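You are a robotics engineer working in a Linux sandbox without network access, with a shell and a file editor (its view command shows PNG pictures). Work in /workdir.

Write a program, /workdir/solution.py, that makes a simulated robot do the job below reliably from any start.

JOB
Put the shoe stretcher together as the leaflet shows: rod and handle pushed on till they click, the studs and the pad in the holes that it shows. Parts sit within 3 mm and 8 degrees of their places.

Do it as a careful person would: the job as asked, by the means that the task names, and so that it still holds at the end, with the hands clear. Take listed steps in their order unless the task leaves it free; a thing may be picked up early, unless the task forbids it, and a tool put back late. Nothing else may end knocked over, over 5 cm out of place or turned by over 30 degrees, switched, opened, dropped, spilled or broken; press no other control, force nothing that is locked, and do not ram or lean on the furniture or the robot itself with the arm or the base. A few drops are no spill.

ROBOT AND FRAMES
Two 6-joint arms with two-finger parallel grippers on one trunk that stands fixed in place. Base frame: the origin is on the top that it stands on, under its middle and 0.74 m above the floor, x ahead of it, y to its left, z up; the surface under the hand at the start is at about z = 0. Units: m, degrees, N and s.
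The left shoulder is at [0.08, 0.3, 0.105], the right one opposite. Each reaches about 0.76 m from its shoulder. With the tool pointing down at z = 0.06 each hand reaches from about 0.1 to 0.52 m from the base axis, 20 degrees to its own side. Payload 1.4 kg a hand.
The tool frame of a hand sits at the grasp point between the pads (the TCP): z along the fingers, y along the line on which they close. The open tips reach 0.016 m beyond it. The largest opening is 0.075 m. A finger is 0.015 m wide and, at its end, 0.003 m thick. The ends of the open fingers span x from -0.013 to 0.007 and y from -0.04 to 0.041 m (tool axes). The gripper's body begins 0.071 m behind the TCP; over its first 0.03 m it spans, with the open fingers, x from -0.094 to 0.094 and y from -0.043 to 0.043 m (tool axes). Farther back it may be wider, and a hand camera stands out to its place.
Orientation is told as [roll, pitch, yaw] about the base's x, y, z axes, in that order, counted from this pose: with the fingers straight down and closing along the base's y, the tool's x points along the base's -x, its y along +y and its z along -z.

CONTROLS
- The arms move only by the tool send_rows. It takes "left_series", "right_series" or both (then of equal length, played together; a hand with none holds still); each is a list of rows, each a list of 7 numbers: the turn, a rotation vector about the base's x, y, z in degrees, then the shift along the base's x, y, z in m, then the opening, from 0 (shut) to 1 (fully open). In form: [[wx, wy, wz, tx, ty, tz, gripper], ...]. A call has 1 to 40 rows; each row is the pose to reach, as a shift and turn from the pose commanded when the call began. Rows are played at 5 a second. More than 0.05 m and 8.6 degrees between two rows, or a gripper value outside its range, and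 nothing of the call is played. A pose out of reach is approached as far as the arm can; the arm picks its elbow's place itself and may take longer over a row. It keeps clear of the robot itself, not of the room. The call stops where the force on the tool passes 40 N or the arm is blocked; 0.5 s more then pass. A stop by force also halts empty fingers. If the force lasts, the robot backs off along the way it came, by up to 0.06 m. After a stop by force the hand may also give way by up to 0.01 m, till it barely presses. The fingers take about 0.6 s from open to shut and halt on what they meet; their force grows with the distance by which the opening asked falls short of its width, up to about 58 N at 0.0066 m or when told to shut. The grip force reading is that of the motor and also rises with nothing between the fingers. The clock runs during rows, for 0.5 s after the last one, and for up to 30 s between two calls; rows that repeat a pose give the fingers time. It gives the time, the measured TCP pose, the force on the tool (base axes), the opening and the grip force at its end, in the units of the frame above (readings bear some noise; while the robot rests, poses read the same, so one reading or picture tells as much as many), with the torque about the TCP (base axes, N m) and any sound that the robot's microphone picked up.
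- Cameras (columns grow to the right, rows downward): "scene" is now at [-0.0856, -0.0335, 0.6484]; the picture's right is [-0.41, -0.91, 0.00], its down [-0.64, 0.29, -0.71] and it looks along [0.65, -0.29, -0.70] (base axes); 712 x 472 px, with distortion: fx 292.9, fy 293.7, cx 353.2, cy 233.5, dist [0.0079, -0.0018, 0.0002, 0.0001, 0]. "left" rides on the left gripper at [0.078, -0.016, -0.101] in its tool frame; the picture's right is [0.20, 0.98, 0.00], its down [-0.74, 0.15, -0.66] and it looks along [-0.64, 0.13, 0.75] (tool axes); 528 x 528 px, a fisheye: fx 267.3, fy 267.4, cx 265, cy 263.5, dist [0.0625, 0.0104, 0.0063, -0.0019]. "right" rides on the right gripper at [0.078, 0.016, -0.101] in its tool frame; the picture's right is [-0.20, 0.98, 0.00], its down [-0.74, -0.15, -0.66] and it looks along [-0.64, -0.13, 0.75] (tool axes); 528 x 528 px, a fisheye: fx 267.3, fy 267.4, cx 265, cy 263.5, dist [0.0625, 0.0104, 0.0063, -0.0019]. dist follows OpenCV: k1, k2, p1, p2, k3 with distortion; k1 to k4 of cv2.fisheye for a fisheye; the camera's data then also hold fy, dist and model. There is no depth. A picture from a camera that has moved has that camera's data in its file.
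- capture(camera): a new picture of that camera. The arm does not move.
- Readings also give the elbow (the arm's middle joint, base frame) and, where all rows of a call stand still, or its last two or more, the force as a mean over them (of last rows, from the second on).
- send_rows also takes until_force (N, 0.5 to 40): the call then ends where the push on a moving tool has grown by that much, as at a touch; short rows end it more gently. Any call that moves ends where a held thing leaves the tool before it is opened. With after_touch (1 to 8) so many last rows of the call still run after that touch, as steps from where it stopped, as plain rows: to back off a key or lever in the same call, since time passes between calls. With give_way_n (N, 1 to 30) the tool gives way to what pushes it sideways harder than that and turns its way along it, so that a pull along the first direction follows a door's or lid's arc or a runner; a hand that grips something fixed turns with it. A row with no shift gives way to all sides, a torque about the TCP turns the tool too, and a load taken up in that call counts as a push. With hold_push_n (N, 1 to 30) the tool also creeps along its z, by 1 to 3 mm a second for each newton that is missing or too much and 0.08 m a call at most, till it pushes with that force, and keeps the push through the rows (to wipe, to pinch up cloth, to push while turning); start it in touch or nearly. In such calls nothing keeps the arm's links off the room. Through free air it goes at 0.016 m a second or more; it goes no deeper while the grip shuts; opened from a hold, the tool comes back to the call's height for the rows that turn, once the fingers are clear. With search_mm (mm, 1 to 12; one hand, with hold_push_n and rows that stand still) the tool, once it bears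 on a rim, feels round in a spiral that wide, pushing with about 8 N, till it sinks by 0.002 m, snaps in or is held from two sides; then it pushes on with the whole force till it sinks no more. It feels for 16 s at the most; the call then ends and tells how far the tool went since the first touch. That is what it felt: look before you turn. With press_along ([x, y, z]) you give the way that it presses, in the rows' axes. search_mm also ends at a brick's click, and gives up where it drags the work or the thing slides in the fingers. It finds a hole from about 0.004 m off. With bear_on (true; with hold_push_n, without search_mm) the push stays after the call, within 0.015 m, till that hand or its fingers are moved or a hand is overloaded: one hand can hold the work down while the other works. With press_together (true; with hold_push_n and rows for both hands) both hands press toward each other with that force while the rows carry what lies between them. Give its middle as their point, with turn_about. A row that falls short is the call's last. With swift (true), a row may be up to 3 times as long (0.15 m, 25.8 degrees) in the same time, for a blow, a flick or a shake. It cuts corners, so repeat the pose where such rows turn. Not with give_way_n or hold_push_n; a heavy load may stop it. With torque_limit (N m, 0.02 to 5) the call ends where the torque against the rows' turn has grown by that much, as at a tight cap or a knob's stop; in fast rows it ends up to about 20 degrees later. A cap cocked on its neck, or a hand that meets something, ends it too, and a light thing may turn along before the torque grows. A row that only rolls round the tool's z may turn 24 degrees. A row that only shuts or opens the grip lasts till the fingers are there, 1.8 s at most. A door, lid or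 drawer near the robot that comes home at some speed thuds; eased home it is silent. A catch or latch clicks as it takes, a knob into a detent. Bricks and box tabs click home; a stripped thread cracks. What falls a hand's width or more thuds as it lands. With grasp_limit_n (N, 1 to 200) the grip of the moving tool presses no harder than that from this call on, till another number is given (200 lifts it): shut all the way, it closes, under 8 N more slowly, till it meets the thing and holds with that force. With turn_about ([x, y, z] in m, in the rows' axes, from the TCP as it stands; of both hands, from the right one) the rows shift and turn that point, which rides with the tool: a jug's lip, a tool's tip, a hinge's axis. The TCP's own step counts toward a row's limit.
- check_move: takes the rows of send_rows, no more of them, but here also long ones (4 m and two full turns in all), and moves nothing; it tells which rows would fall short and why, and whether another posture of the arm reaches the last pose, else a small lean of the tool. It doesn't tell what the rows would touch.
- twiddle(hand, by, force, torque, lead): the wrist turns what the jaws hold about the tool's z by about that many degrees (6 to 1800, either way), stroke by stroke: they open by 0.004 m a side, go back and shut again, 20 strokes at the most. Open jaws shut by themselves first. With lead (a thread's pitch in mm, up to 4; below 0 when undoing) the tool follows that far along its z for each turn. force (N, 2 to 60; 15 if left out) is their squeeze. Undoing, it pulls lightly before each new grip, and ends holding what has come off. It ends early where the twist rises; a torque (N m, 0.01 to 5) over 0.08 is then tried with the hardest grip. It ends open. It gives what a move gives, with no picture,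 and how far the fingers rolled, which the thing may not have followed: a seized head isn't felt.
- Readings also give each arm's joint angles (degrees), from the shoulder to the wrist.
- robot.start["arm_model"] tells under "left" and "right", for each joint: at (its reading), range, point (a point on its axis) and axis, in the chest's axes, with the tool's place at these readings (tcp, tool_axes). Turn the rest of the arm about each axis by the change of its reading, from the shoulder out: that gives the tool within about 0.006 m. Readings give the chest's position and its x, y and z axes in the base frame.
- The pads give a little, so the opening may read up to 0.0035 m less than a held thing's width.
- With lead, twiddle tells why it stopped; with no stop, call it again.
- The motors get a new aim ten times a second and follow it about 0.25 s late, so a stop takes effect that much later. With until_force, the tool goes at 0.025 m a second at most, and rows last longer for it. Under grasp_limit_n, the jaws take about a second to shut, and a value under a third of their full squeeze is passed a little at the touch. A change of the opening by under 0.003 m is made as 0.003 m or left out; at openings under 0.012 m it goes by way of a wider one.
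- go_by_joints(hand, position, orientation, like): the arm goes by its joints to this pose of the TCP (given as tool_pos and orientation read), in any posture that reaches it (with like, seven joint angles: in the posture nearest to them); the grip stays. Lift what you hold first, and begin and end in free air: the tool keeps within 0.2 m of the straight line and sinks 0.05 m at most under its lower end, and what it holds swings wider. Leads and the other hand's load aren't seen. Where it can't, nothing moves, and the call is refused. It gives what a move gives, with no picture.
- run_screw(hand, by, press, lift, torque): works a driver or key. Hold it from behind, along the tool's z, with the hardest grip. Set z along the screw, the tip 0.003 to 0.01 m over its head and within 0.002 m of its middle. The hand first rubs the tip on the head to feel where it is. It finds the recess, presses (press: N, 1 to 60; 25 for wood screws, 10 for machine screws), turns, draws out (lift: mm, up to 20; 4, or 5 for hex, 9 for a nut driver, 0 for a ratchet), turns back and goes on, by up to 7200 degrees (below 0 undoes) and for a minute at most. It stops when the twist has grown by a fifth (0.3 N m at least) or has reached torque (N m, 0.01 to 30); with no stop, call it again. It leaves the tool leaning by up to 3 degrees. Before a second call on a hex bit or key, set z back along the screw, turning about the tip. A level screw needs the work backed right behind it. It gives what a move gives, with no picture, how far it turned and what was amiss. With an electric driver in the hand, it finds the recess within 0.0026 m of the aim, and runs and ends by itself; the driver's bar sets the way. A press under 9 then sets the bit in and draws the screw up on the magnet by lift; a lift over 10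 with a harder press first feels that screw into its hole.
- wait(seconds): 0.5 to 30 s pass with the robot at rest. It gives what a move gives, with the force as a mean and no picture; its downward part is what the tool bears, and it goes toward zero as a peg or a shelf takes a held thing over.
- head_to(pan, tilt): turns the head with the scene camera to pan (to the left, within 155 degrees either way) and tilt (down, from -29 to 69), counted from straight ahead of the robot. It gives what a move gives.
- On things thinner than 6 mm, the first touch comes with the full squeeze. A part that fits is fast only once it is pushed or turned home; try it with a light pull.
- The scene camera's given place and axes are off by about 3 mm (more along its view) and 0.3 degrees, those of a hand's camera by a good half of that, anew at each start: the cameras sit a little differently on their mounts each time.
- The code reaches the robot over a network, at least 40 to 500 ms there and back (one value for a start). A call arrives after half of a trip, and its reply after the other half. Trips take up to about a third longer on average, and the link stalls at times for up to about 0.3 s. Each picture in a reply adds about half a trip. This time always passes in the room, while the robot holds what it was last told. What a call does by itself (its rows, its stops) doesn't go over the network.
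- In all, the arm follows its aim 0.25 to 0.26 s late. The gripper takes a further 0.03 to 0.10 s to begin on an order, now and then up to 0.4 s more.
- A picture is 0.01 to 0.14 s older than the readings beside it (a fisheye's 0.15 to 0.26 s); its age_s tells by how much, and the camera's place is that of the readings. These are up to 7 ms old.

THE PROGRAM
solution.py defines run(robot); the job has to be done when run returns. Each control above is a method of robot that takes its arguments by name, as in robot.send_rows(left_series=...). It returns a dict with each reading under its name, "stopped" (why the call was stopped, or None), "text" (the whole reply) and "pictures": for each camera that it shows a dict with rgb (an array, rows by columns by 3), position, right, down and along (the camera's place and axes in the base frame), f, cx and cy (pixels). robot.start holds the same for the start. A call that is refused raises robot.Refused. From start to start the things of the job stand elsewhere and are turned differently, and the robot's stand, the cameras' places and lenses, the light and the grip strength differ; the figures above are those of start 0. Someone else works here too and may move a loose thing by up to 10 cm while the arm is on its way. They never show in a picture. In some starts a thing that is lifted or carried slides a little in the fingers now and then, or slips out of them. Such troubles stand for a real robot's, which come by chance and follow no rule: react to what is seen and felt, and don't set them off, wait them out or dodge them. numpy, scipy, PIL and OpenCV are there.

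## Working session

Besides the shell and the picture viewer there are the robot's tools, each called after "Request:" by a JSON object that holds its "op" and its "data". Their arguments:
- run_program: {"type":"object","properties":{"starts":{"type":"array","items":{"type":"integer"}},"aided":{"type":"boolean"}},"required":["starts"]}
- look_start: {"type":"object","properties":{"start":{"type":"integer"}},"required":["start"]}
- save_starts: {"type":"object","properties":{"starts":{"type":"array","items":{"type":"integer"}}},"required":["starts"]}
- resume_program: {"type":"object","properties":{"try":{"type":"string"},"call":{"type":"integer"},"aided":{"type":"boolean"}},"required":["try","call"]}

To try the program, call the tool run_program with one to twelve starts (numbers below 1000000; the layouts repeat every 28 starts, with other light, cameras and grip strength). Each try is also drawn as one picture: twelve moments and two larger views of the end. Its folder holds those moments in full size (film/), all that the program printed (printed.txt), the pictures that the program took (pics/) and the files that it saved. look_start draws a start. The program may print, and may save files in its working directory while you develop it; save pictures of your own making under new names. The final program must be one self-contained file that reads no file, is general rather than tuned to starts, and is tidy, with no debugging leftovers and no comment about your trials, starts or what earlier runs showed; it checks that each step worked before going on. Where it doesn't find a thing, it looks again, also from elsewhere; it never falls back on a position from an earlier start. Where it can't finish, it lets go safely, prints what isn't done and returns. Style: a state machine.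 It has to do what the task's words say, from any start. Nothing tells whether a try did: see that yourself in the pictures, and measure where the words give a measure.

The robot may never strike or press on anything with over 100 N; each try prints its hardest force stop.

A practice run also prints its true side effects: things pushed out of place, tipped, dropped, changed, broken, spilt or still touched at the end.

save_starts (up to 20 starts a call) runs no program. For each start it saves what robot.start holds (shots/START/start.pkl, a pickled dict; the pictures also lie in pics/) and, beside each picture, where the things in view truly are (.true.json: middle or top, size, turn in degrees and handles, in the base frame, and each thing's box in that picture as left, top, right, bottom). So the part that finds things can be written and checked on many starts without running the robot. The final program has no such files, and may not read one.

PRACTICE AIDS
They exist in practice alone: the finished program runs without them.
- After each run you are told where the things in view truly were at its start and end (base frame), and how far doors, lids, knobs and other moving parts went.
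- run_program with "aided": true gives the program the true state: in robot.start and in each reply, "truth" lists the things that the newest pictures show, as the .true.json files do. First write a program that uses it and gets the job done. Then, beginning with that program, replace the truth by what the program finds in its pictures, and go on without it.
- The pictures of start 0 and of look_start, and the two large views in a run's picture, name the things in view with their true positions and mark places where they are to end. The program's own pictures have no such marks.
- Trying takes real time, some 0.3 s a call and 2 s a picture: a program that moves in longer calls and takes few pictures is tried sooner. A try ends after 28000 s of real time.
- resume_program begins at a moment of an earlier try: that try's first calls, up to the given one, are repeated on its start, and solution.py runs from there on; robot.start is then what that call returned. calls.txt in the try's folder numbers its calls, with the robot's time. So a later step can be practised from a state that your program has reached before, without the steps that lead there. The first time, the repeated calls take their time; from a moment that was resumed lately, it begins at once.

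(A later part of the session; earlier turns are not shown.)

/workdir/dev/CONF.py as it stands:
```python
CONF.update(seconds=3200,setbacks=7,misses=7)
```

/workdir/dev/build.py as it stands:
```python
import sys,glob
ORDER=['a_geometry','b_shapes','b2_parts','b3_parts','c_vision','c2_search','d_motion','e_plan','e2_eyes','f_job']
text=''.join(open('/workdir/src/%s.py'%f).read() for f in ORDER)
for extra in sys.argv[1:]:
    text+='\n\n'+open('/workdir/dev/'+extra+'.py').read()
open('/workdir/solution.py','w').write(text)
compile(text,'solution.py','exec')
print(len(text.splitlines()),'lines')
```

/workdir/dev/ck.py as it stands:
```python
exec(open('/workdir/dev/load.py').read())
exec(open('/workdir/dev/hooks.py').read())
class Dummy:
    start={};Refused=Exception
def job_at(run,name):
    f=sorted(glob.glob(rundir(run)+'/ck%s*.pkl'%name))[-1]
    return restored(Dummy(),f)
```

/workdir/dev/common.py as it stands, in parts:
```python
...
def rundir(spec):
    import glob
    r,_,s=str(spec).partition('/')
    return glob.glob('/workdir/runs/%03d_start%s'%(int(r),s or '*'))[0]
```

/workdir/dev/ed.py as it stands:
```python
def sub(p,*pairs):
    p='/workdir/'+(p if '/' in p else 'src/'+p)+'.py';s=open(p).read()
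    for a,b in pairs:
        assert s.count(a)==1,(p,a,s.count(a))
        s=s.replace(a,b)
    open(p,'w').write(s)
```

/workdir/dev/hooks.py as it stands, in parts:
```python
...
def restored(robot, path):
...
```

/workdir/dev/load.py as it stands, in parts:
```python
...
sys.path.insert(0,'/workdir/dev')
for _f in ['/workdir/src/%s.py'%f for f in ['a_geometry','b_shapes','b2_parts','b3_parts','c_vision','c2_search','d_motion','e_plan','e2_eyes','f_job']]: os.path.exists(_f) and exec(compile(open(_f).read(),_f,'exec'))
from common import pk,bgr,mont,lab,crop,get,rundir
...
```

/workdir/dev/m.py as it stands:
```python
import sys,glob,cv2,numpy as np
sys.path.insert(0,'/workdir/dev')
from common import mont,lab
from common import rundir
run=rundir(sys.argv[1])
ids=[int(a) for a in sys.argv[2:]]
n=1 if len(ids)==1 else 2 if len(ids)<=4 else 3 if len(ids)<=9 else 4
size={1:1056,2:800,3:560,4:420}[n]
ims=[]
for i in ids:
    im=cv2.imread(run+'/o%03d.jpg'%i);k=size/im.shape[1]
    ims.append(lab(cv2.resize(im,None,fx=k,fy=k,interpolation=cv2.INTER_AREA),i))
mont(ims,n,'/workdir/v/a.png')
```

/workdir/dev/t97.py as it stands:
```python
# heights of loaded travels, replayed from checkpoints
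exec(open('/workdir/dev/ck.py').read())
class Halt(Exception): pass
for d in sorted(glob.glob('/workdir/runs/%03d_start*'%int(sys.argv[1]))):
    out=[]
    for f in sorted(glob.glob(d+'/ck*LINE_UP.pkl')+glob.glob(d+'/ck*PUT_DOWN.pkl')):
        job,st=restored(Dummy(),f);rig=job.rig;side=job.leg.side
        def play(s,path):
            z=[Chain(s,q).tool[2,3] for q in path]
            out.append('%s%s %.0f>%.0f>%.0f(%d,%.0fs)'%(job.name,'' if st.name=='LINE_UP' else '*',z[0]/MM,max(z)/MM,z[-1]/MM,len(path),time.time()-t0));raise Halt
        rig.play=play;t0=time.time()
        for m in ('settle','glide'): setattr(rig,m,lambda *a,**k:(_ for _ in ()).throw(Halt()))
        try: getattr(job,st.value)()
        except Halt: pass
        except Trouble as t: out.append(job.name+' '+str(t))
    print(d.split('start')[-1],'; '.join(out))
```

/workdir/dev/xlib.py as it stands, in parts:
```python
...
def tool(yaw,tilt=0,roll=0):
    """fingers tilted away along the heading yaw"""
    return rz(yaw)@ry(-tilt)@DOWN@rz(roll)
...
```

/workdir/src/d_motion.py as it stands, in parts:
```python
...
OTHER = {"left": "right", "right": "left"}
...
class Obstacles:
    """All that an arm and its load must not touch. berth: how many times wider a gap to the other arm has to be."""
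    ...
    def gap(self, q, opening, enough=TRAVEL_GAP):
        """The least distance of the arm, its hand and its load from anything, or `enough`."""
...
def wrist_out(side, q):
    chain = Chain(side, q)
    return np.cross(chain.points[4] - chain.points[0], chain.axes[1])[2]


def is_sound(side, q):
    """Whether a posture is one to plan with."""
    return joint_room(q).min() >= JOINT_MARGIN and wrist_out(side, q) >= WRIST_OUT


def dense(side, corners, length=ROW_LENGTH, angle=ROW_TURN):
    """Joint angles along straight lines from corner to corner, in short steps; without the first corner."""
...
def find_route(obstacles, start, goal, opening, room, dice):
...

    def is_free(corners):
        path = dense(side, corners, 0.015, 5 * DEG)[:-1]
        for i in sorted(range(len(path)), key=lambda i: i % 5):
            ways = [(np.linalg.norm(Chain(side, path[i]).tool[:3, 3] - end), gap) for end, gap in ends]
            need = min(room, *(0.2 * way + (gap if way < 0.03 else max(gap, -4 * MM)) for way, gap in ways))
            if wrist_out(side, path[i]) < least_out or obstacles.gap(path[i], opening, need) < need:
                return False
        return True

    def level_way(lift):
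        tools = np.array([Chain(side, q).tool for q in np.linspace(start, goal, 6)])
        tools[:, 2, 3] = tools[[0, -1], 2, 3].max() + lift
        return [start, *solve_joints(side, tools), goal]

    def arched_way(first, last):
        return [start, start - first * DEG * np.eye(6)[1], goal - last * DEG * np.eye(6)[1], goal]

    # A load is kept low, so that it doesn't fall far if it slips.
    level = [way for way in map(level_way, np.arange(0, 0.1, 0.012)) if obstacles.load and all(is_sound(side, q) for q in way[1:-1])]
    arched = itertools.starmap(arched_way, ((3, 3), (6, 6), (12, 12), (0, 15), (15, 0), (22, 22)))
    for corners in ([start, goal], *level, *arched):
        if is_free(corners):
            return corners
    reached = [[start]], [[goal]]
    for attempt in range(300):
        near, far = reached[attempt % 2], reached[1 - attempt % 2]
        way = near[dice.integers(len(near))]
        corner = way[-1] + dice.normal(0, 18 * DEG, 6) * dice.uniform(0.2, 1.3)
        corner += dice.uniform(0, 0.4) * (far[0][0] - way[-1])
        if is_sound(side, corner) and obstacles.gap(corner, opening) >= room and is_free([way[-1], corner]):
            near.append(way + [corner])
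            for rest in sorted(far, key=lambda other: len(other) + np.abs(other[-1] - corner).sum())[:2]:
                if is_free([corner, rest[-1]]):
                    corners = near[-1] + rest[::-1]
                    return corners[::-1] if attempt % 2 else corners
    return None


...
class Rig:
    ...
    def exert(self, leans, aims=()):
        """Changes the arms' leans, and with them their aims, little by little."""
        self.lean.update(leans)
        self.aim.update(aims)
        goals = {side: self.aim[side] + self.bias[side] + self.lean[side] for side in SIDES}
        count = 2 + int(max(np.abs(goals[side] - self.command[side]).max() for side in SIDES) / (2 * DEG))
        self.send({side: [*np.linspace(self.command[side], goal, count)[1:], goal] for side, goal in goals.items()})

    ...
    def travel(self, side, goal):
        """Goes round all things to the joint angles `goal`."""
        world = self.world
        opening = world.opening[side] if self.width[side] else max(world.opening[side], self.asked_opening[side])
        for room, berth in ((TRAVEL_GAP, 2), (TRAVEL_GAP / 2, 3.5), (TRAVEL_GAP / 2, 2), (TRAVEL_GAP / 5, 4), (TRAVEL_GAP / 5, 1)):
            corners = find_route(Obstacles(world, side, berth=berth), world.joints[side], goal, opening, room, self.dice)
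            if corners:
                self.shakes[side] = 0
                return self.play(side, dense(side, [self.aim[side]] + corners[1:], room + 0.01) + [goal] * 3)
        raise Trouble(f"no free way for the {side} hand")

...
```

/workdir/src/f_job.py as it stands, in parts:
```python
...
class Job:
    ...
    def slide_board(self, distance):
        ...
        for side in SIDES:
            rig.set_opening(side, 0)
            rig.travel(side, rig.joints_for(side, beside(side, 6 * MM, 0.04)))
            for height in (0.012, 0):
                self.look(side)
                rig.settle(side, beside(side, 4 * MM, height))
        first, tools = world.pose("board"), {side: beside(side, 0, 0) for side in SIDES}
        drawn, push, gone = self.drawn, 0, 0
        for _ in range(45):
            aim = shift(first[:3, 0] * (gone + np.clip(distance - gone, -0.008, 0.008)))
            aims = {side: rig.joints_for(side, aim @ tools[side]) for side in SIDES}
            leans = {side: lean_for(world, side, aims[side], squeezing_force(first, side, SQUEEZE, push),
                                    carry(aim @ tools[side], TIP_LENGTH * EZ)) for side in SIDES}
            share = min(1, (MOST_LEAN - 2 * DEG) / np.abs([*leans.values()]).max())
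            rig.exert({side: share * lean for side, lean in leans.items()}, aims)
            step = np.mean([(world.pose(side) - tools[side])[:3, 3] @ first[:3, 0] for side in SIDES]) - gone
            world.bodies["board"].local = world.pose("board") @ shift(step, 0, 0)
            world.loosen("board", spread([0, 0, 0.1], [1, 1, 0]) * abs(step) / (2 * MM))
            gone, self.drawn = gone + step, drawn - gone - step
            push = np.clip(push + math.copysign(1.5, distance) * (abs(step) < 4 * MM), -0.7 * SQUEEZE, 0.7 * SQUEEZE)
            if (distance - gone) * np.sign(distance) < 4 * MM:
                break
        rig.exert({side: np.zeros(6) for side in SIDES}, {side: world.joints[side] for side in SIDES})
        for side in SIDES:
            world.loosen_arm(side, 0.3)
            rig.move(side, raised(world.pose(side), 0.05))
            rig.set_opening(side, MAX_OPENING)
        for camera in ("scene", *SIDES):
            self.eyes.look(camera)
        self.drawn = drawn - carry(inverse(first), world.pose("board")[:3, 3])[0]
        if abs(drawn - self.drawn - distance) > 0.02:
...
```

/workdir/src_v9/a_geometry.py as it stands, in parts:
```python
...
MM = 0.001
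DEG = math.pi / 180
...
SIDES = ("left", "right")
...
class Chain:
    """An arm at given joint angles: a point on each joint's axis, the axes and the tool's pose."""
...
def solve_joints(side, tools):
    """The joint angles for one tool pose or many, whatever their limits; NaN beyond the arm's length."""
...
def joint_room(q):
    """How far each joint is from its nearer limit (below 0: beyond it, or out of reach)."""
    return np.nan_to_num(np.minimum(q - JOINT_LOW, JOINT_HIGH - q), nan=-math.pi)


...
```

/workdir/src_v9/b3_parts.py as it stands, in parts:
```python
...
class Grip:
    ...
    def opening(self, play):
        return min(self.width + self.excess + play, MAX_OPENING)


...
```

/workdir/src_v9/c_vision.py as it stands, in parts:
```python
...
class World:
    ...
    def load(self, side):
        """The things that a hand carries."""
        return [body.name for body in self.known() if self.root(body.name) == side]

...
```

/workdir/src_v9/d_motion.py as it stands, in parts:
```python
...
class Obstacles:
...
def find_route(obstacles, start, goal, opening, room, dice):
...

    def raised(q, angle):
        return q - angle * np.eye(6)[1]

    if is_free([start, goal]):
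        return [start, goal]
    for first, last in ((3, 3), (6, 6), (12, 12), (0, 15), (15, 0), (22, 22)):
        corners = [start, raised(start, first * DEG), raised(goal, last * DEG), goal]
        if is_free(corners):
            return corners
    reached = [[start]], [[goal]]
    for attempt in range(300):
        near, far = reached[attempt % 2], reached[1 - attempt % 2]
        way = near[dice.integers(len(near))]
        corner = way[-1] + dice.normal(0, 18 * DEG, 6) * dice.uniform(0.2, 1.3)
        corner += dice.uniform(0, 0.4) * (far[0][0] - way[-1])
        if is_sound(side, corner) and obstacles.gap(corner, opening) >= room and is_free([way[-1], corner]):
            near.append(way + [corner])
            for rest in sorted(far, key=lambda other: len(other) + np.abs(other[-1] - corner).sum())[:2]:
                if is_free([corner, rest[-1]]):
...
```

```bash
cd /workdir && cat > dev/t98.py <<'E'
exec(open('/workdir/dev/ck.py').read())
class Halt(Exception): pass
for run,name in [a.split(':') for a in sys.argv[1:]]:
  for f in sorted(glob.glob(rundir(run)+'/ck*LINE_UP.pkl')):
    job,st=restored(Dummy(),f);rig=job.rig;side=job.leg.side;w=job.world
    if job.name!=name: continue
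    def travel(side,goal):
        start=w.joints[side];op=w.opening[side]
        print(run,name,np.round(start/DEG),np.round(goal/DEG))
        o2=Obstacles(w,side,berth=2);o1=Obstacles(w,side,[OTHER[side],OTHER[side]+' arm'])
        for lift in (0,.024,.048,.08):
            tools = np.array([Chain(side, q).tool for q in np.linspace(start, goal, 6)])
            tools[:, 2, 3] = tools[[0, -1], 2, 3].max() + lift
            way=[start, *solve_joints(side, tools), goal]
            if not all(is_sound(side,q) for q in way[1:-1]): print('  unsound',lift,[np.round(joint_room(q).min()/DEG) for q in way],[round(wrist_out(side,q),2) for q in way]);continue
            path=dense(side,way,.03,10*DEG)
            print('  ',lift,' '.join('%.0f/%.0f'%(o2.gap(q,op)/MM,o1.gap(q,op)/MM) for q in path))
        raise Halt
    rig.travel=travel
    for m in ('settle','glide'): setattr(rig,m,lambda *a,**k:(_ for _ in ()).throw(Halt()))
    try: getattr(job,st.value)()
    except Halt: pass
E
python3 dev/t98.py 41/64006:heel 41/64006:rod 41/31857:heel 41/61019:rod 41/67024:heel 41/65015:heel
```

```text
41/64006 heel [-13.  42.  61.  55. -19. -41.] [-5. 36. 73. 50. 21. 37.]
   0 23/23 22/22 20/20 15/15 10/10 7/7 5/5 6/6 8/8 11/11 15/15 15/15
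   0.024 25/25 25/25 23/23 21/21 21/21 21/21 22/22 21/21 20/20 19/19 19/19 15/15 15/15
   0.048 25/25 25/25 25/25 25/25 25/25 25/25 25/25 25/25 25/25 25/25 25/25 25/25 17/17 15/15
   0.08 25/25 25/25 25/25 25/25 25/25 25/25 25/25 25/25 25/25 25/25 25/25 25/25 25/25 25/25 25/25 17/17 15/15
41/64006 rod [-14.  12. 104.  57.   6.  29.] [-1. 37. 70. 66.  8. 42.]
   0 15/15 15/15 25/25 25/25 15/15 16/16 16/16
   0.024 25/25 25/25 25/25 25/25 25/25 21/21 16/16 16/16
   0.048 25/25 25/25 25/25 25/25 25/25 25/25 25/25 17/17 16/16
  unsound 0.08 [np.float64(31.0), np.float64(13.0), np.float64(11.0), np.float64(9.0), np.float64(7.0), np.float64(3.0), np.float64(-1.0), np.float64(22.0)] [np.float64(0.33), np.float64(0.33), np.float64(0.35), np.float64(0.38), np.float64(0.4), np.float64(0.42), np.float64(0.44), np.float64(0.44)]
41/31857 heel [11. 38. 64. 64. 16. 53.] [-4. 40. 64. 59. 12. 40.]
   0 14/25 19/20 14/14 2/2 -1/-1 15/15 15/15
   0.024 16/25 23/25 24/25 24/24 23/23 22/22 15/15 15/15
   0.048 17/25 20/25 23/25 25/25 24/25 25/25 25/25 25/25 17/17 15/15
  unsound 0.08 [np.float64(24.0), np.float64(0.0), np.float64(0.0), np.float64(-0.0), np.float64(-0.0), np.float64(-1.0), np.float64(-1.0), np.float64(29.0)] [np.float64(0.45), np.float64(0.45), np.float64(0.46), np.float64(0.46), np.float64(0.46), np.float64(0.46), np.float64(0.46), np.float64(0.46)]
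41/61019 rod [33. 36. 70. 75.  2. 40.] [ 35.  45.  63.  51. -21.  46.]
   0 15/15 15/15 15/15 23/23 25/25 25/25 12/12 16/16 16/16
   0.024 25/25 25/25 25/25 25/25 25/25 25/25 25/25 22/22 16/16 16/16
  unsound 0.048 [np.float64(13.0), np.float64(2.0), np.float64(5.0), np.float64(9.0), np.float64(13.0), np.float64(18.0), np.float64(23.0), np.float64(37.0)] [np.float64(0.43), np.float64(0.43), np.float64(0.44), np.float64(0.45), np.float64(0.46), np.float64(0.47), np.float64(0.49), np.float64(0.49)]
  unsound 0.08 [np.float64(13.0), np.float64(-8.0), np.float64(-5.0), np.float64(-2.0), np.float64(2.0), np.float64(7.0), np.float64(13.0), np.float64(37.0)] [np.float64(0.43), np.float64(0.43), np.float64(0.44), np.float64(0.45), np.float64(0.46), np.float64(0.47), np.float64(0.49), np.float64(0.49)]
41/67024 heel [-26.  26.  85.  73. -21. -86.] [-26.  41.  63.  62. -10. -28.]
   0 18/20 14/14 7/7 0/0 -4/-4 -4/-4 -3/-3 -4/-4 -3/-3 5/5 10/15 10/15
   0.024 20/25 19/22 18/18 17/18 16/17 16/17 13/18 12/19 11/19 10/19 9/19 9/16 10/15
   0.048 20/25 20/25 19/25 18/25 17/25 16/25 13/25 12/25 11/25 9/25 8/25 7/25 8/18 10/15
  unsound 0.08 [np.float64(15.0), np.float64(-4.0), np.float64(-2.0), np.float64(-1.0), np.float64(-0.0), np.float64(-0.0), np.float64(-2.0), np.float64(26.0)] [np.float64(0.38), np.float64(0.38), np.float64(0.4), np.float64(0.41), np.float64(0.43), np.float64(0.45), np.float64(0.46), np.float64(0.46)]
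41/65015 heel [-20.  22.  87.  73.  17. 102.] [-26.  41.  60.  64.  -6. -26.]
   0 22/22 21/21 20/20 20/20 19/19 19/19 18/18 18/18 18/18 16/16 10/10 4/4 2/2 -3/-3 3/3 9/15 9/15
   0.024 25/25 25/25 24/25 22/25 21/25 21/25 20/25 19/25 17/25 15/25 14/20 13/17 12/16 10/17 9/18 7/17 8/16 9/15
   0.048 25/25 25/25 24/25 23/25 23/25 22/25 20/25 18/25 15/25 14/25 13/25 12/25 10/25 9/25 7/25 7/25 5/25 7/18 9/15
  unsound 0.08 [np.float64(15.0), np.float64(-4.0), np.float64(-3.0), np.float64(-2.0), np.float64(-2.0), np.float64(-3.0), np.float64(-180.0), np.float64(24.0)] [np.float64(0.37), np.float64(0.37), np.float64(0.39), np.float64(0.41), np.float64(0.43), np.float64(0.45), np.float64(nan), np.float64(0.46)]
```

```bash
cd /workdir && cat > /tmp/e2.py <<'E'
exec(open('/workdir/dev/ed.py').read())
sub('d_motion',
('''    def is_free(corners):
''','''    def is_free(corners, room=room):
'''),
('''    def level_way(lift):
        tools = np.array([Chain(side, q).tool for q in np.linspace(start, goal, 6)])
        tools[:, 2, 3] = tools[[0, -1], 2, 3].max() + lift
        return [start, *solve_joints(side, tools), goal]

    def arched_way(first, last):
        return [start, start - first * DEG * np.eye(6)[1], goal - last * DEG * np.eye(6)[1], goal]

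    # A load is kept low, so that it doesn't fall far if it slips.
    level = [way for way in map(level_way, np.arange(0, 0.1, 0.012)) if obstacles.load and all(is_sound(side, q) for q in way[1:-1])]
    arched = itertools.starmap(arched_way, ((3, 3), (6, 6), (12, 12), (0, 15), (15, 0), (22, 22)))
    for corners in ([start, goal], *level, *arched):
        if is_free(corners):
            return corners
''','''    def raised(q, angle):
        return q - angle * np.eye(6)[1]

    if is_free([start, goal]):
        return [start, goal]
    level = max(end[2] for end, _ in ends)
    if obstacles.load:  # it is kept low, so that it doesn't fall far if it slips
        tools = np.array([Chain(side, q).tool for q in np.linspace(start, goal, 6)])
        for share, lift in itertools.product((0.8, 0.6), np.arange(0.012, 0.08, 0.012)):
            tools[:, 2, 3] = level + lift
            corners = [start, *solve_joints(side, tools), goal]
            if all(is_sound(side, q) for q in corners[1:-1]) and is_free(corners, share * room):
                return corners
    for first, last in ((3, 3), (6, 6), (12, 12), (0, 15), (15, 0), (22, 22)):
        corners = [start, raised(start, first * DEG), raised(goal, last * DEG), goal]
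        if is_free(corners):
            return corners
'''),
('''    for attempt in range(300):
''','''    for attempt in range(500):
'''),
('''        if is_sound(side, corner) and obstacles.gap(corner, opening) >= room and is_free([way[-1], corner]):
''','''        if obstacles.load and Chain(side, corner).tool[2, 3] > level + 0.04 + attempt * 0.5 * MM:
            continue
        if is_sound(side, corner) and obstacles.gap(corner, opening) >= room and is_free([way[-1], corner]):
'''),
('''                return self.play(side, dense(side, [self.aim[side]] + corners[1:], room + 0.01) + [goal] * 3)
''','''                stride = 0.01 + room * (0.4 if self.width[side] else 1)
                return self.play(side, dense(side, [self.aim[side]] + corners[1:], stride) + [goal] * 3)
'''))
E
python3 /tmp/e2.py; python3 dev/t97.py 41 | sed -e 's/stud1.*//'
```

```text
31857 rod 78>78>58(15,0s); spacer 92>124>60(20,0s); heel* 85>85>73(23,0s); heel* 94>94>80(20,0s); heel 89>100>63(17,0s); handle 91>107>57(18,0s); 
61019 rod 90>90>56(16,0s); spacer 96>206>55(27,0s); heel* 81>194>67(34,1s); heel* 81>81>69(40,0s); heel 90>103>64(24,0s); handle 70>194>59(24,0s); 
62001 rod 90>90>58(16,0s); spacer 94>131>58(20,0s); heel* 94>94>70(22,0s); heel* 94>105>78(22,0s); heel 94>220>72(38,3s); handle 95>133>59(25,0s); 
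63004 rod 93>93>61(16,0s); spacer* 94>94>64(21,0s); spacer 69>69>57(20,1s); heel 84>85>58(16,2s); heel* 47>67>67(8,0s); heel 83>83>60(14,3s); heel 80>80>59(16,3s); handle* 99>99>61(16,0s); 
64006 rod 76>77>56(16,0s); spacer 86>97>57(14,0s); heel* 91>91>78(25,0s); heel 88>103>59(23,0s)
65015 rod 89>89>58(16,0s); spacer* 92>92>60(21,0s); spacer 71>137>60(22,3s); heel* 93>93>68(23,0s); heel* 55>66>66(5,0s); heel 95>188>74(34,3s); handle* 102>102>57(22,0s); handle 72>86>62(22,2s); 
66008 rod 88>88>60(16,0s); spacer* 89>89>59(21,0s); spacer 64>64>52(20,1s); heel* 81>81>69(15,0s); heel 73>73>63(6,0s); handle* 95>95>55(21,0s); handle 79>97>61(22,0s); 
67024 rod 87>87>52(16,0s); spacer* 83>83>50(21,0s); spacer 75>91>54(22,0s); heel* 86>99>72(25,0s); heel 77>89>58(25,2s); handle* 70>70>46(21,0s); handle 76>94>58(17,0s); 
```

```bash
cd /workdir && python3 dev/m.py 41/64006 91 95 97 101 105 113 && python3 -c "
import cv2;print(cv2.imread('/workdir/v/a.png').shape)"
```

```text
(1120, 1680, 3)
```

View /workdir/v/a.png

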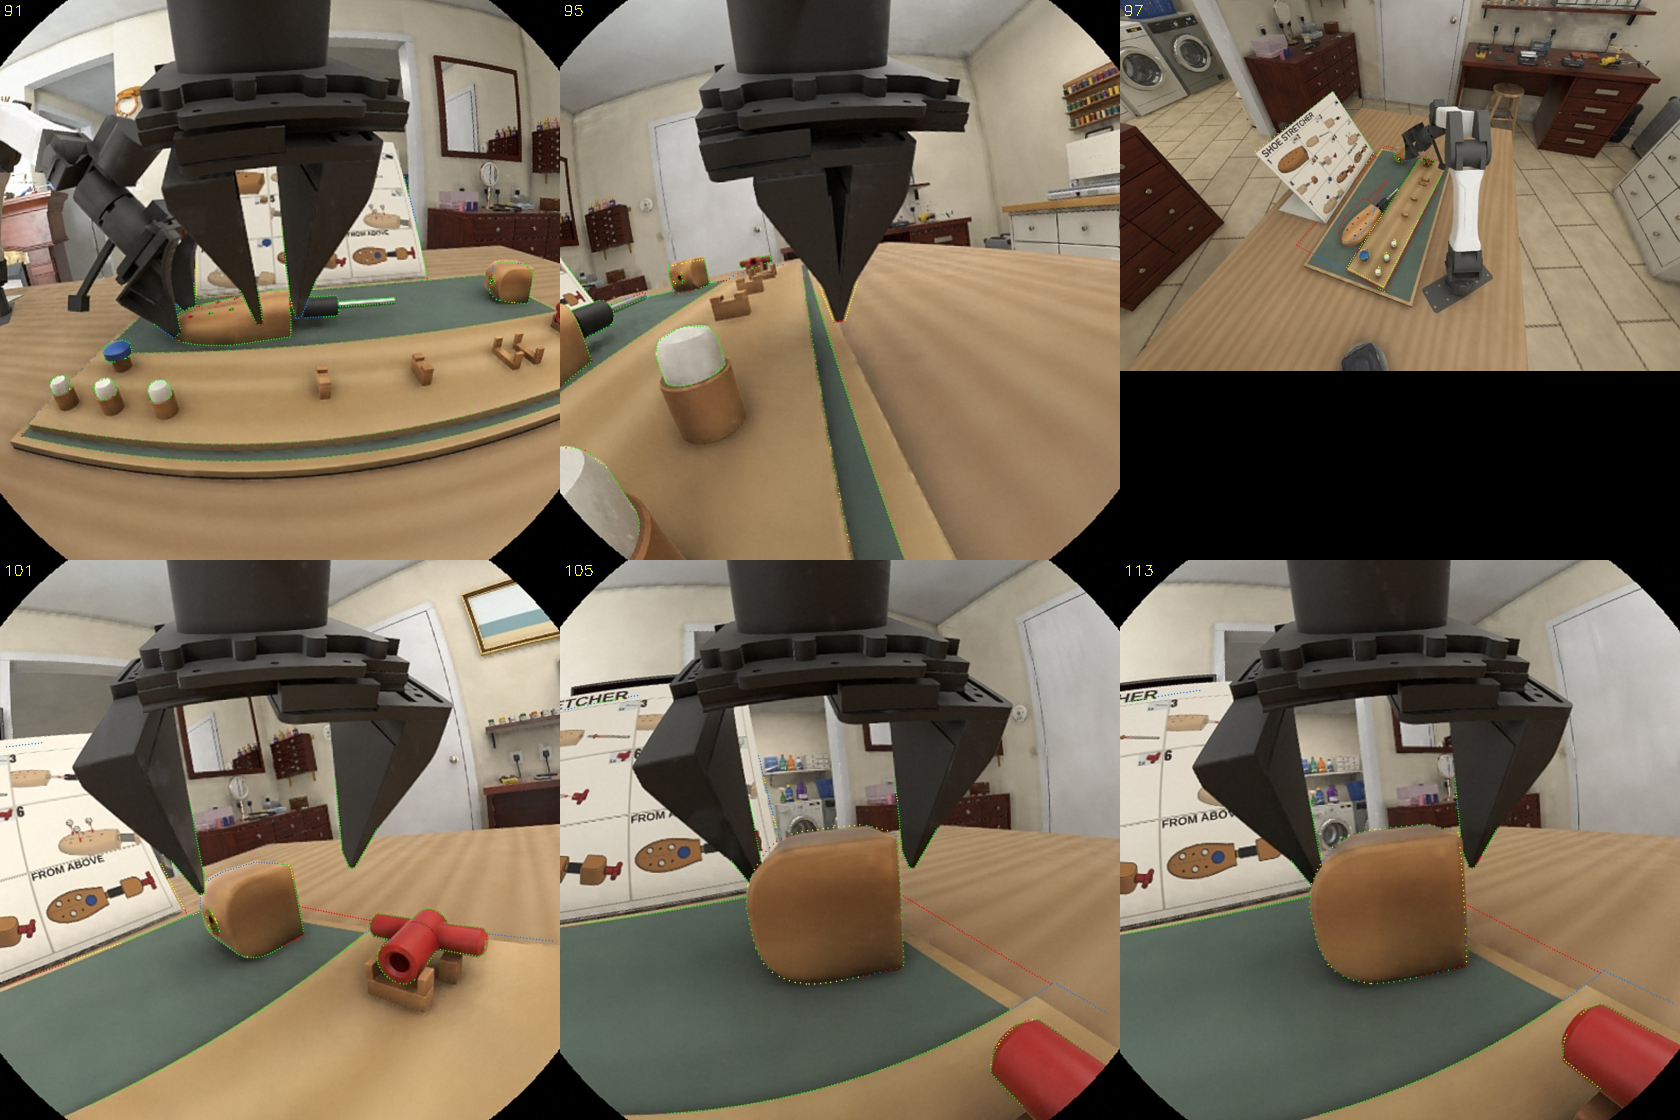

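```bash
cd /workdir && python3 - <<'E'
exec(open('/workdir/dev/ed.py').read())
s=open('src/f_job.py').read()
a=s.index('        for _ in range(45):'); b=s.index('        rig.exert({side: np.zeros(6) for side in SIDES}, {side: world.joints')
body=s[a:b]
new='        with contextlib.suppress(Trouble):  # a stop only ends the slide; how far it got is seen afterwards\n'+''.join('    '+l for l in body.splitlines(True))
open('src/f_job.py','w').write(s[:a]+new+s[b:])
E
dev/L.sh 41 66008 1 75 | cut -c1-200 | grep -v exert
```

```text
SURVEY None [call 0, 0 s, clock 0]
  look 1 [2] s board 0.57/106 LOST['heel']
   leaflet off [ 8.4 18.5] -8
  look 2 [4] r LOST['heel']
   leaflet off [27.2  5.1] 2
  look 3 [8] l LOST['heel']
   leaflet off [18.8  0.6] 0
  look 4 [11] s board 0.58/106 handle 0.72/18 LOST['heel']
   leaflet off [18.9  0.8] 0
CHOOSE rod [call 11, 28 s, clock 27]
FIND rod [call 11, 28 s, clock 27]
  look 5 [12] s board 0.55/106 rod 0.90/39 handle 0.71/17 LOST['heel'] | rod err[2. -1. -0.1] 
  look 6 [15] l LOST['heel'] | rod err[1.8 -1.3 -0.1] 
  search heel True err[3. -0.1 0.5] 7 [15] l | rod err[1.7 -1.3 -0.1] 
CHOOSE rod [call 15, 42 s, clock 39]
DRAW_BOARD rod [call 15, 42 s, clock 39]
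  look 8 [18] l spacer 0.67/15 | rod err[1.6 -0.9 -0.2] 
  look 9 [20] l | rod err[1.8 -1.3 -0.1] 
  look 10 [25] r rod 0.73/101 | rod err[2.2 -2.7 -0.3] 
  look 11 [27] r rod 0.68/117 | rod err[2.2 -2.5 -0.2] 
  look 12 [44] s board 0.71/184 rod 0.83/46 | rod err[1.8 -2.4 -0.2] 
  look 13 [45] l left 0.68/102 | rod err[1.8 -2.5 -0.2] 
  look 14 [46] r rod 0.78/138 right 0.64/107 | rod err[1.7 -2.3 -0.3] 
   drawn 93 [([0.407, 0.05, 0.005], 0.0)] [409.   48.3]
CHOOSE rod [call 46, 127 s, clock 100]
PLAN rod [call 46, 127 s, clock 100]
   plan cost 3.8
      right c 0.3 g 0.0 [80.  0.  0.] tilt 15 q [ 28  37  76  60 -14  27] at [-86.6 -99.3] yaw -0
      right c 3.4 g 0.0 [80.  0.  0.] tilt 30 q [ 38  47  63  50 -24  41] at [-88.5  40. ] yaw -0
MAKE_ROOM rod [call 46, 130 s, clock 100]
  look 15 [52] l rod 0.87/23 | rod err[1.7 -2.6 -0.3]  miss[224.7 -392.7 -294.7]
  look 16 [54] l rod 0.88/17 | rod err[1.7 -2.7 -0.4]  miss[224.8 -392.8 -294.6]
  look 17 [56] l heel 0.67/36 | rod err[1.7 -2.8 -0.4]  miss[224.8 -392.9 -294.7]
  look 18 [58] l heel 0.74/27 | rod err[1.8 -2.8 -0.5]  miss[224.8 -392.8 -294.7]
  look 19 [61] l heel 0.72/29 rod 0.75/28 | rod err[1.8 -2.8 -0.5]  miss[224.9 -392.7 -294.7]
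TAKE rod [call 61, 169 s, clock 145]
  look 20 [65] r rod 0.94/94 right 0.51/82 | rod err[2. -2.7 -0.5]  miss[-0.3 -0.7 -67.2]
  look 21 [67] r rod 0.90/109 spacer 0.62/16 right 0.48/82 | rod err[2. -2.7 -0.5]  miss[-1.5 0.3 -36.7]
  look 22 [69] r rod 0.88/119 right 0.54/83 | rod err[2.1 -2.7 -0.6]  miss[1.4 -0.5 -15.4]
  look 23 [71] r rod 0.81/130 right 0.65/68 | rod err[2.2 -2.8 -0.6]  miss[0.1 -0.2 -0.7]
  look 24 [74] r rod 0.87/147 | rod err[2.1 -2.3 -0.6] 
   closed 6.7 for 8.0
MAKE_ROOM rod [call 74, 207 s, clock 172]
LINE_UP rod [call 74, 207 s, clock 172]
  look 25 [76] r rod 0.80/148 | rod err[1.9 -2.4 -0.7]  off[37.4 -3.2 20. ] tilt[-0.3 1. ]
  look 26 [79] r rod 0.90/144 | rod err[2.3 -2.4 -0.6]  off[31.4 -0.7 -5. ] tilt[0.5 -0.4]
  look 27 [81] r toe 0.75/79 rod 0.86/144 | rod err[2.4 -2.2 -1. ]  off[25.5 1.4 -0.9] tilt[0.1 -0.1]
  look 28 [83] r rod 0.87/148 | rod err[2.6 -2. -0.8]  off[26.2 1. 2.8] tilt[0. 0.3]
  look 29 [85] r rod 0.89/143 | rod err[2.4 -2.5 -0.4]  off[25.5 -1.1 -4.9] tilt[-0.1 -0.4]
  look 30 [87] r rod 0.88/147 | rod err[2.6 -2.3 -1. ]  off[26.4 -0.7 4.8] tilt[-0.1 0.2]
  look 31 [89] r rod 0.92/147 | rod err[3.2 -2.2 -0.5]  off[26.8 1.1 5. ] tilt[0.2 0.4]
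  TROUBLE something keeps the rod from being lined up
RECOVER rod [call 89, 281 s, clock 203]
  look 32 [91] r rod 0.93/149 | rod err[3.3 -1.9 -1.3]  off[27. 1.3 4.5] tilt[0.8 0.1]
CHOOSE rod [call 91, 288 s, clock 205]
PLAN rod [call 91, 288 s, clock 205]
   plan cost 4.3
      right c 0.0 g 0.0 [80.  0.  0.] tilt 31 q [ 36  53  52  55 -25  39] at [-60.2  40.5] yaw -0
      right c 3.3 g 0.0 [80.  0.  0.] tilt 30 q [ 38  45  65  48 -24  42] at [-87.2  39.6] yaw -1
MAKE_ROOM rod [call 91, 288 s, clock 205]
LINE_UP rod [call 91, 288 s, clock 205]
```

```bash
cd /workdir && grep -n -B7 -A3 TROUBLE runs/041_start65015/printed.txt | sed -e 's/ bias\[.*//' -e 's/toe err\[[^]]*\]//' -e 's/ toe@.*//' | cut -c1-170
```

```text
31-   followed rod [ 0.1 -0.5  0.1 -0.2 -0.1  1.2]
32-  look 17 [47] r rod 0.83/149 | rod err[0.2 -0.2 -0.7] 
33-   closed 6.7 for 8.0
34-MAKE_ROOM rod [call 47, 125 s, clock 123]
35-LINE_UP rod [call 47, 125 s, clock 123]
36-   followed rod [-4.4 -6.8 -1.2 -0.7 -0.3  1.2]
37-  look 18 [49] r rod 0.84/90 | rod err[-0.3 -3.2 5.9]  off[33.8 0.1 15.1] tilt[-2.8 6.3]
38:  TROUBLE the right hand can't reach its goal
39-RECOVER rod [call 49, 132 s, clock 128]
40-  look 19 [50] r rod 0.84/85 | rod err[-0.3 -3.1 5.5]  off[34. 0.4 14.3] tilt[-2.9 6.6]
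41-CHOOSE rod [call 50, 134 s, clock 128]
--
66-   exert r 23deg [-3.  -1.3  0.5] F [19.7 -0.2 -0.3] l 4deg [-1.8  0.3 -1.3] F [-10.    1.4  19.5]
67-   exert r 25deg [-1.7  0.5  0.2] F [21.8 -1.7  0.3] l 4deg [-0.8 -0.2  0.7] F [-11.7  -0.8  20.9]
68-   exert r 27deg [-1.6  0.3 -0.1] F [25.4  0.5 -0.1] l 4deg [-0.4  0.2 -0.5] F [-12.9   0.9  22.2]
69-   exert r 28deg [-2.2 -0.3 -0.7] F [27.6 -0.1 -0.1] l 4deg [-0.5  0.3 -0. ] F [-13.9   0.6  22.6]
70-   exert r 30deg [-3.9  0.2  0.1] F [27.2 -0.8 -0.5] l 5deg [-2.8  0.   0.1] F [-16.1   2.4  23.1]
71-   exert l 0deg [ 3.  -2.8  3.9] F [-2.3  1.3 -0.3] r 0deg [15.7 -1.9 -0.7] F [-1.7 -0.7  0.1]
72-  look 25 [78] r toe 0.28/78 rod 0.89/110 LOST['toe'] | rod err[-0.5 -4.4 6.1]  off[2.5 -1.3 2.4] tilt[1.1 -0.3]
73:  TROUBLE the toe is not where it was
74-RECOVER rod [call 78, 247 s, clock 172]
75-  look 26 [79] r toe 0.28/72 rod 0.90/113 LOST['toe'] | rod err[-0.8 -4.2 5.9]  off[2.3 -0.8 2.4] tilt[1. -0.4]
76-CHOOSE rod [call 79, 250 s, clock 172]
--
303-  look 120 [351] l handle 0.94/34 | handle err[-0.5 -0.7 -0.7]  miss[413.3 90.5 -594.7]
304-  look 121 [353] l handle 0.94/35 | handle err[-0.6 -0.7 -0.6]  miss[411.8 82.6 -596.8]
305-  look 122 [355] l handle 0.91/33 | handle err[-0.6 -0.7 -0.6]  miss[410.8 81.3 -597.5]
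306-  look 123 [357] l handle 0.92/25 | handle err[-0.6 -0.6 -0.6]  miss[410.6 81.1 -597.8]
307-  look 124 [360] l handle 0.86/14 | handle err[-0.5 -0.5 -0.5]  miss[409.9 80.4 -598.3]
308-TAKE handle [call 360, 1288 s, clock 829]
309-  look 125 [364] r toe 0.74/46 rod 0.51/37 | handle err[-0.5 -0.5 -0.6]  miss[-2.2 -0.8 -63.3]
310:  TROUBLE the handle is not where it was
311-   closed 72.0 for 53.6
312-RECOVER handle [call 364, 1307 s, clock 840]
313-CHOOSE handle [call 364, 1307 s, clock 840]
--
419-TAKE stud2 [call 494, 1793 s, clock 1134]
420-  look 173 [498] l stud2 1.00/29 | stud2 err[-1. -1.7 -0.4]  miss[1.5 -1.5 -62.9]
421-  look 174 [500] l stud2 1.00/32 | stud2 err[-1. -1.8 -0.4]  miss[0.5 -0.2 -33.7]
422-  look 175 [502] l stud2 1.00/34 | stud2 err[-0.9 -1.7 -0.5]  miss[-1. -0.6 -20.6]
423-  look 176 [504] l stud2 1.00/38 | stud2 err[-1. -1.8 -0.4]  miss[-0. 0.9 -1.6]
424-  look 177 [506] l stud2 0.95/37 | stud2 err[-1. -1.8 -0.4]  miss[0.3 1. 1.5]
425-  look 178 [508] l stud2 1.00/37 | stud2 err[-1. -1.8 -0.5]  miss[0.6 -0.3 1.2]
426:  TROUBLE the fingers did not close on the stud2
427-   closed 18.3 for 16.0
428-RECOVER stud2 [call 509, 1819 s, clock 1165]
429-CHOOSE stud2 [call 511, 1822 s, clock 1168]
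```

```bash
cd /workdir && grep -E '^  look (2[5-9]|3[0-9]|4[0-2]) ' runs/041_start66008/printed.txt | sed -e 's/.*\(look [0-9]* \[[0-9]*\]\).* off/\1 off/' | cut -c1-150; python3 - <<'E'
exec(open('/workdir/dev/ck.py').read())
for n in range(25,38):
    p=pickle.load(open('/workdir/runs/041_start66008/p%03d.pkl'%n,'rb'));r=p['reply']
    q=p['joints']['right'];print(n,q/DEG,Chain('right',q).tool[:3,3]/MM, {k:r[k] for k in r if 'right_ft' in k})
E
grep -n 'leaflet' runs/041_start66008/*.txt | head; python3 dev/m.py 41/66008 27 29 31
```

```text
look 25 [76] off[37.4 -3.2 20. ] tilt[-0.3 1. ] toe@[-67.6 40. ] 0.1 bias[-0. -0.1 0.1 0. -0.2 -0.1]
look 26 [79] off[31.4 -0.7 -5. ] tilt[0.5 -0.4] toe@[-67.2 39.8] -0.0 bias[-0. -0.8 0.5 -0.3 -0.3 0.2]
look 27 [81] off[25.5 1.4 -0.9] tilt[0.1 -0.1] toe@[-67.1 39.7] -0.1 bias[-0.1 -0.8 0.3 -0.2 -0.3 0.1]
look 28 [83] off[26.2 1. 2.8] tilt[0. 0.3] toe@[-66.6 39.5] -0.2 bias[-0.1 -0.7 0.3 -0.2 -0.4 0.1]
look 29 [85] off[25.5 -1.1 -4.9] tilt[-0.1 -0.4] toe@[-67. 39.5] -0.4 bias[-0.1 -0.7 -0.1 0.1 -0.4 -0. ]
look 30 [87] off[26.4 -0.7 4.8] tilt[-0.1 0.2] toe@[-66.9 39.5] -0.5 bias[-0.1 -0.5 -0.1 -0. -0.5 -0. ]
look 31 [89] off[26.8 1.1 5. ] tilt[0.2 0.4] toe@[-66.7 39.4] -0.6 bias[-0.1 -0.3 -0. -0.1 -0.4 -0. ]
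look 32 [91] off[27. 1.3 4.5] tilt[0.8 0.1] toe@[-66.6 39.2] -0.9 bias[-0.1 -0.3 -0. -0.1 -0.4 -0. ]
look 33 [95] off[32.3 -0.7 -2. ] tilt[0.3 -0.3] toe@[-66.7 39. ] -1.2 bias[-0.1 -0.3 -0.2 -0. -0.4 -0. ]
look 34 [97] off[26.7 -1.6 -4.9] tilt[0.2 -0.3] toe@[-67. 38.9] -1.3 bias[-0.1 -0.5 -0.3 0. -0.5 0. ]
look 35 [99] off[27.3 -0.3 1.4] tilt[0.1 0.2] toe@[-66.8 38.9] -1.3 bias[-0. -0.4 -0.2 -0. -0.5 0.1]
look 36 [101] off[26.7 -0.3 1.7] tilt[0.1 -0. ] toe@[-67.2 38.9] -1.4 bias[-0. -0.4 -0.1 -0.1 -0.4 0.1]
look 37 [103] off[24.1 0.4 -1.7] tilt[0. -0.3] toe@[-66.6 38.9] -1.4 bias[-0.1 -0.5 -0.2 -0.1 -0.4 0.1]
look 38 [105] off[20.9 0.6 -0.3] tilt[-0.1 1.5] toe@[-70.3 38.2] -2.0 bias[-0.1 -0.5 -0.2 -0.1 -0.4 0.1]
look 39 [108] off[1.7 0.6 -2.2] tilt[-0.2 0.3] toe@[-68.3 37.3] -2.0 bias[-0.1 -0.5 -0.2 -0.1 -0.4 0.1]
look 40 [117] off[-0.2 -0.9 1.2] tilt[0. -1.3] toe@[-70.3 38. ] -2.3 bias[-0.1 -0.5 -0.2 -0.1 -0.4 0.1]
look 41 [120] off[0.1 -0.2 -0.1] tilt[-0. -0.] toe@[-69.7 37.6] -2.7 bias[-0.1 -0.5 -0.2 -0.1 -0.4 0.1]
  look 42 [126] r board 0.62/146 spacer 0.95/59 right 0.53/98 | spacer err[2.5 -1.7 -0.2] toe err[2.3 -1.9 0. ] miss[-10.7 5. -70.9]
25 [ 35.7  56.3  40.8  63.5 -24.4  37.9] [434.9  84.5  67.4] {}
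26 [ 36.1  56.8  45.9  59.  -25.   38. ] [429.9  87.   40.9] {}
27 [ 36.5  53.7  51.   55.9 -25.   39. ] [424.   88.2  45.2] {}
28 [ 36.3  53.   51.3  55.8 -25.   39. ] [425.2  86.8  49.4] {}
29 [ 36.2  53.2  52.7  55.1 -24.8  39.2] [424.1  84.4  40.8] {}
30 [ 36.1  52.3  52.2  55.6 -25.   39.3] [425.1  84.6  50.9] {}
31 [ 36.2  52.5  51.9  55.3 -25.2  39.2] [425.7  86.4  51.4] {}
32 [ 36.2  52.5  51.9  55.3 -25.2  39.2] [425.7  86.4  51.4] {}
33 [ 35.7  53.9  50.7  55.9 -24.7  39.3] [430.9  83.3  44.5] {}
34 [ 36.1  52.1  54.7  53.7 -24.3  39.9] [424.9  82.2  41.3] {}
35 [ 36.   51.3  54.7  53.5 -24.5  40. ] [425.7  83.1  48.3] {}
36 [ 36.1  51.4  54.5  53.9 -24.4  40.1] [424.7  83.4  48.1] {}
37 [ 36.2  51.4  55.4  53.3 -24.5  40.4] [422.8  83.7  44.5] {}
runs/041_start66008/printed.txt:3:   leaflet off [ 8.4 18.5] -8
runs/041_start66008/printed.txt:5:   leaflet off [27.2  5.1] 2
runs/041_start66008/printed.txt:7:   leaflet off [18.8  0.6] 0
runs/041_start66008/printed.txt:9:   leaflet off [18.9  0.8] 0
```

View /workdir/v/a.png

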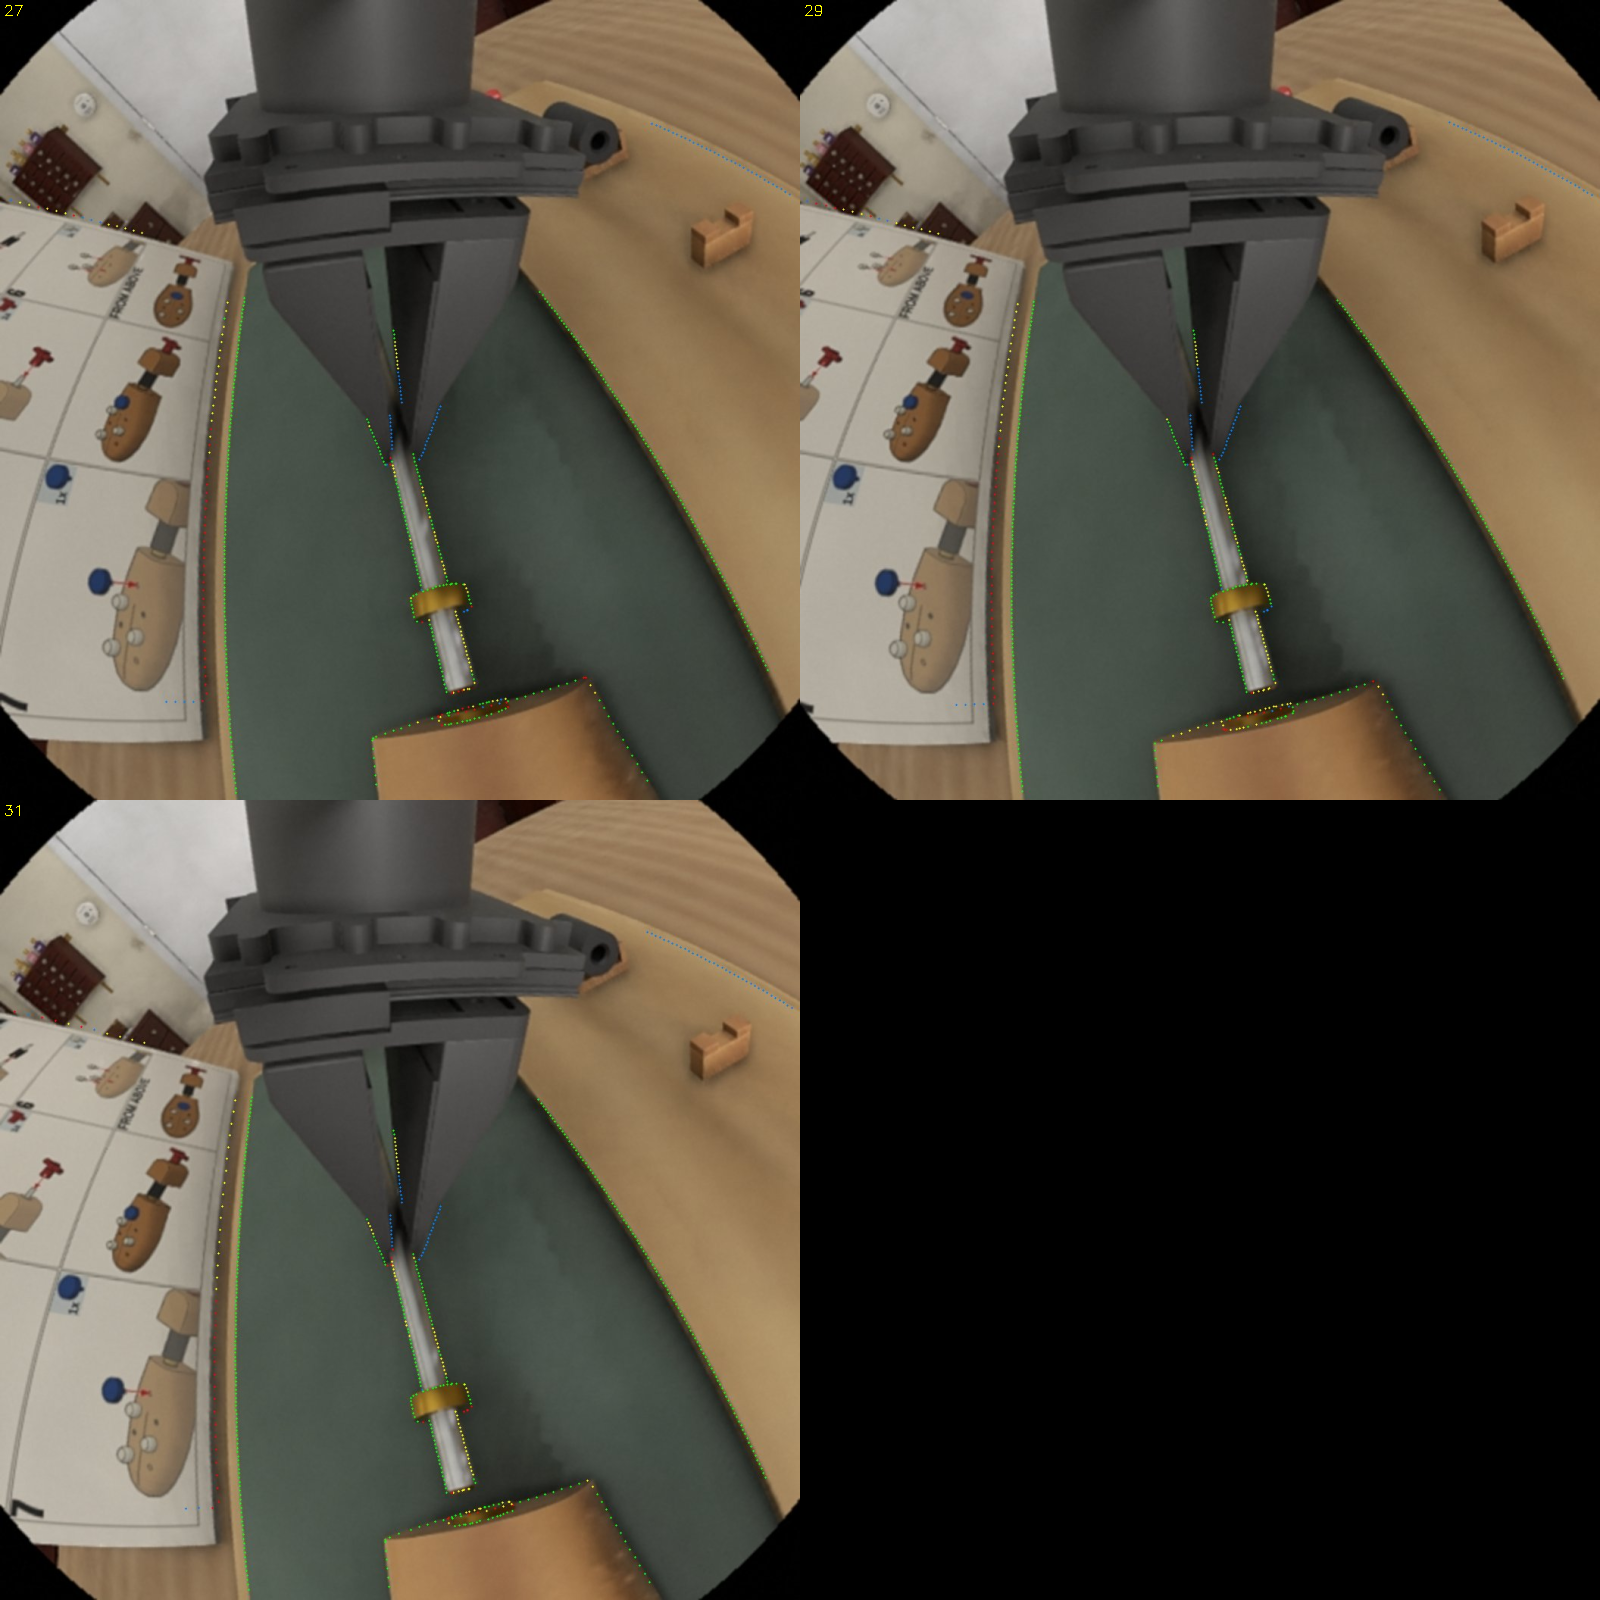

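```bash
cd /workdir && python3 dev/build.py hooks && python3 -c "
import solution
print([s%28 for s in (64006,70014,71033,72019,73013,74028,75012,76005)])"
```

```text
2709 lines
[26, 14, 25, 3, 17, 24, 0, 13]
```

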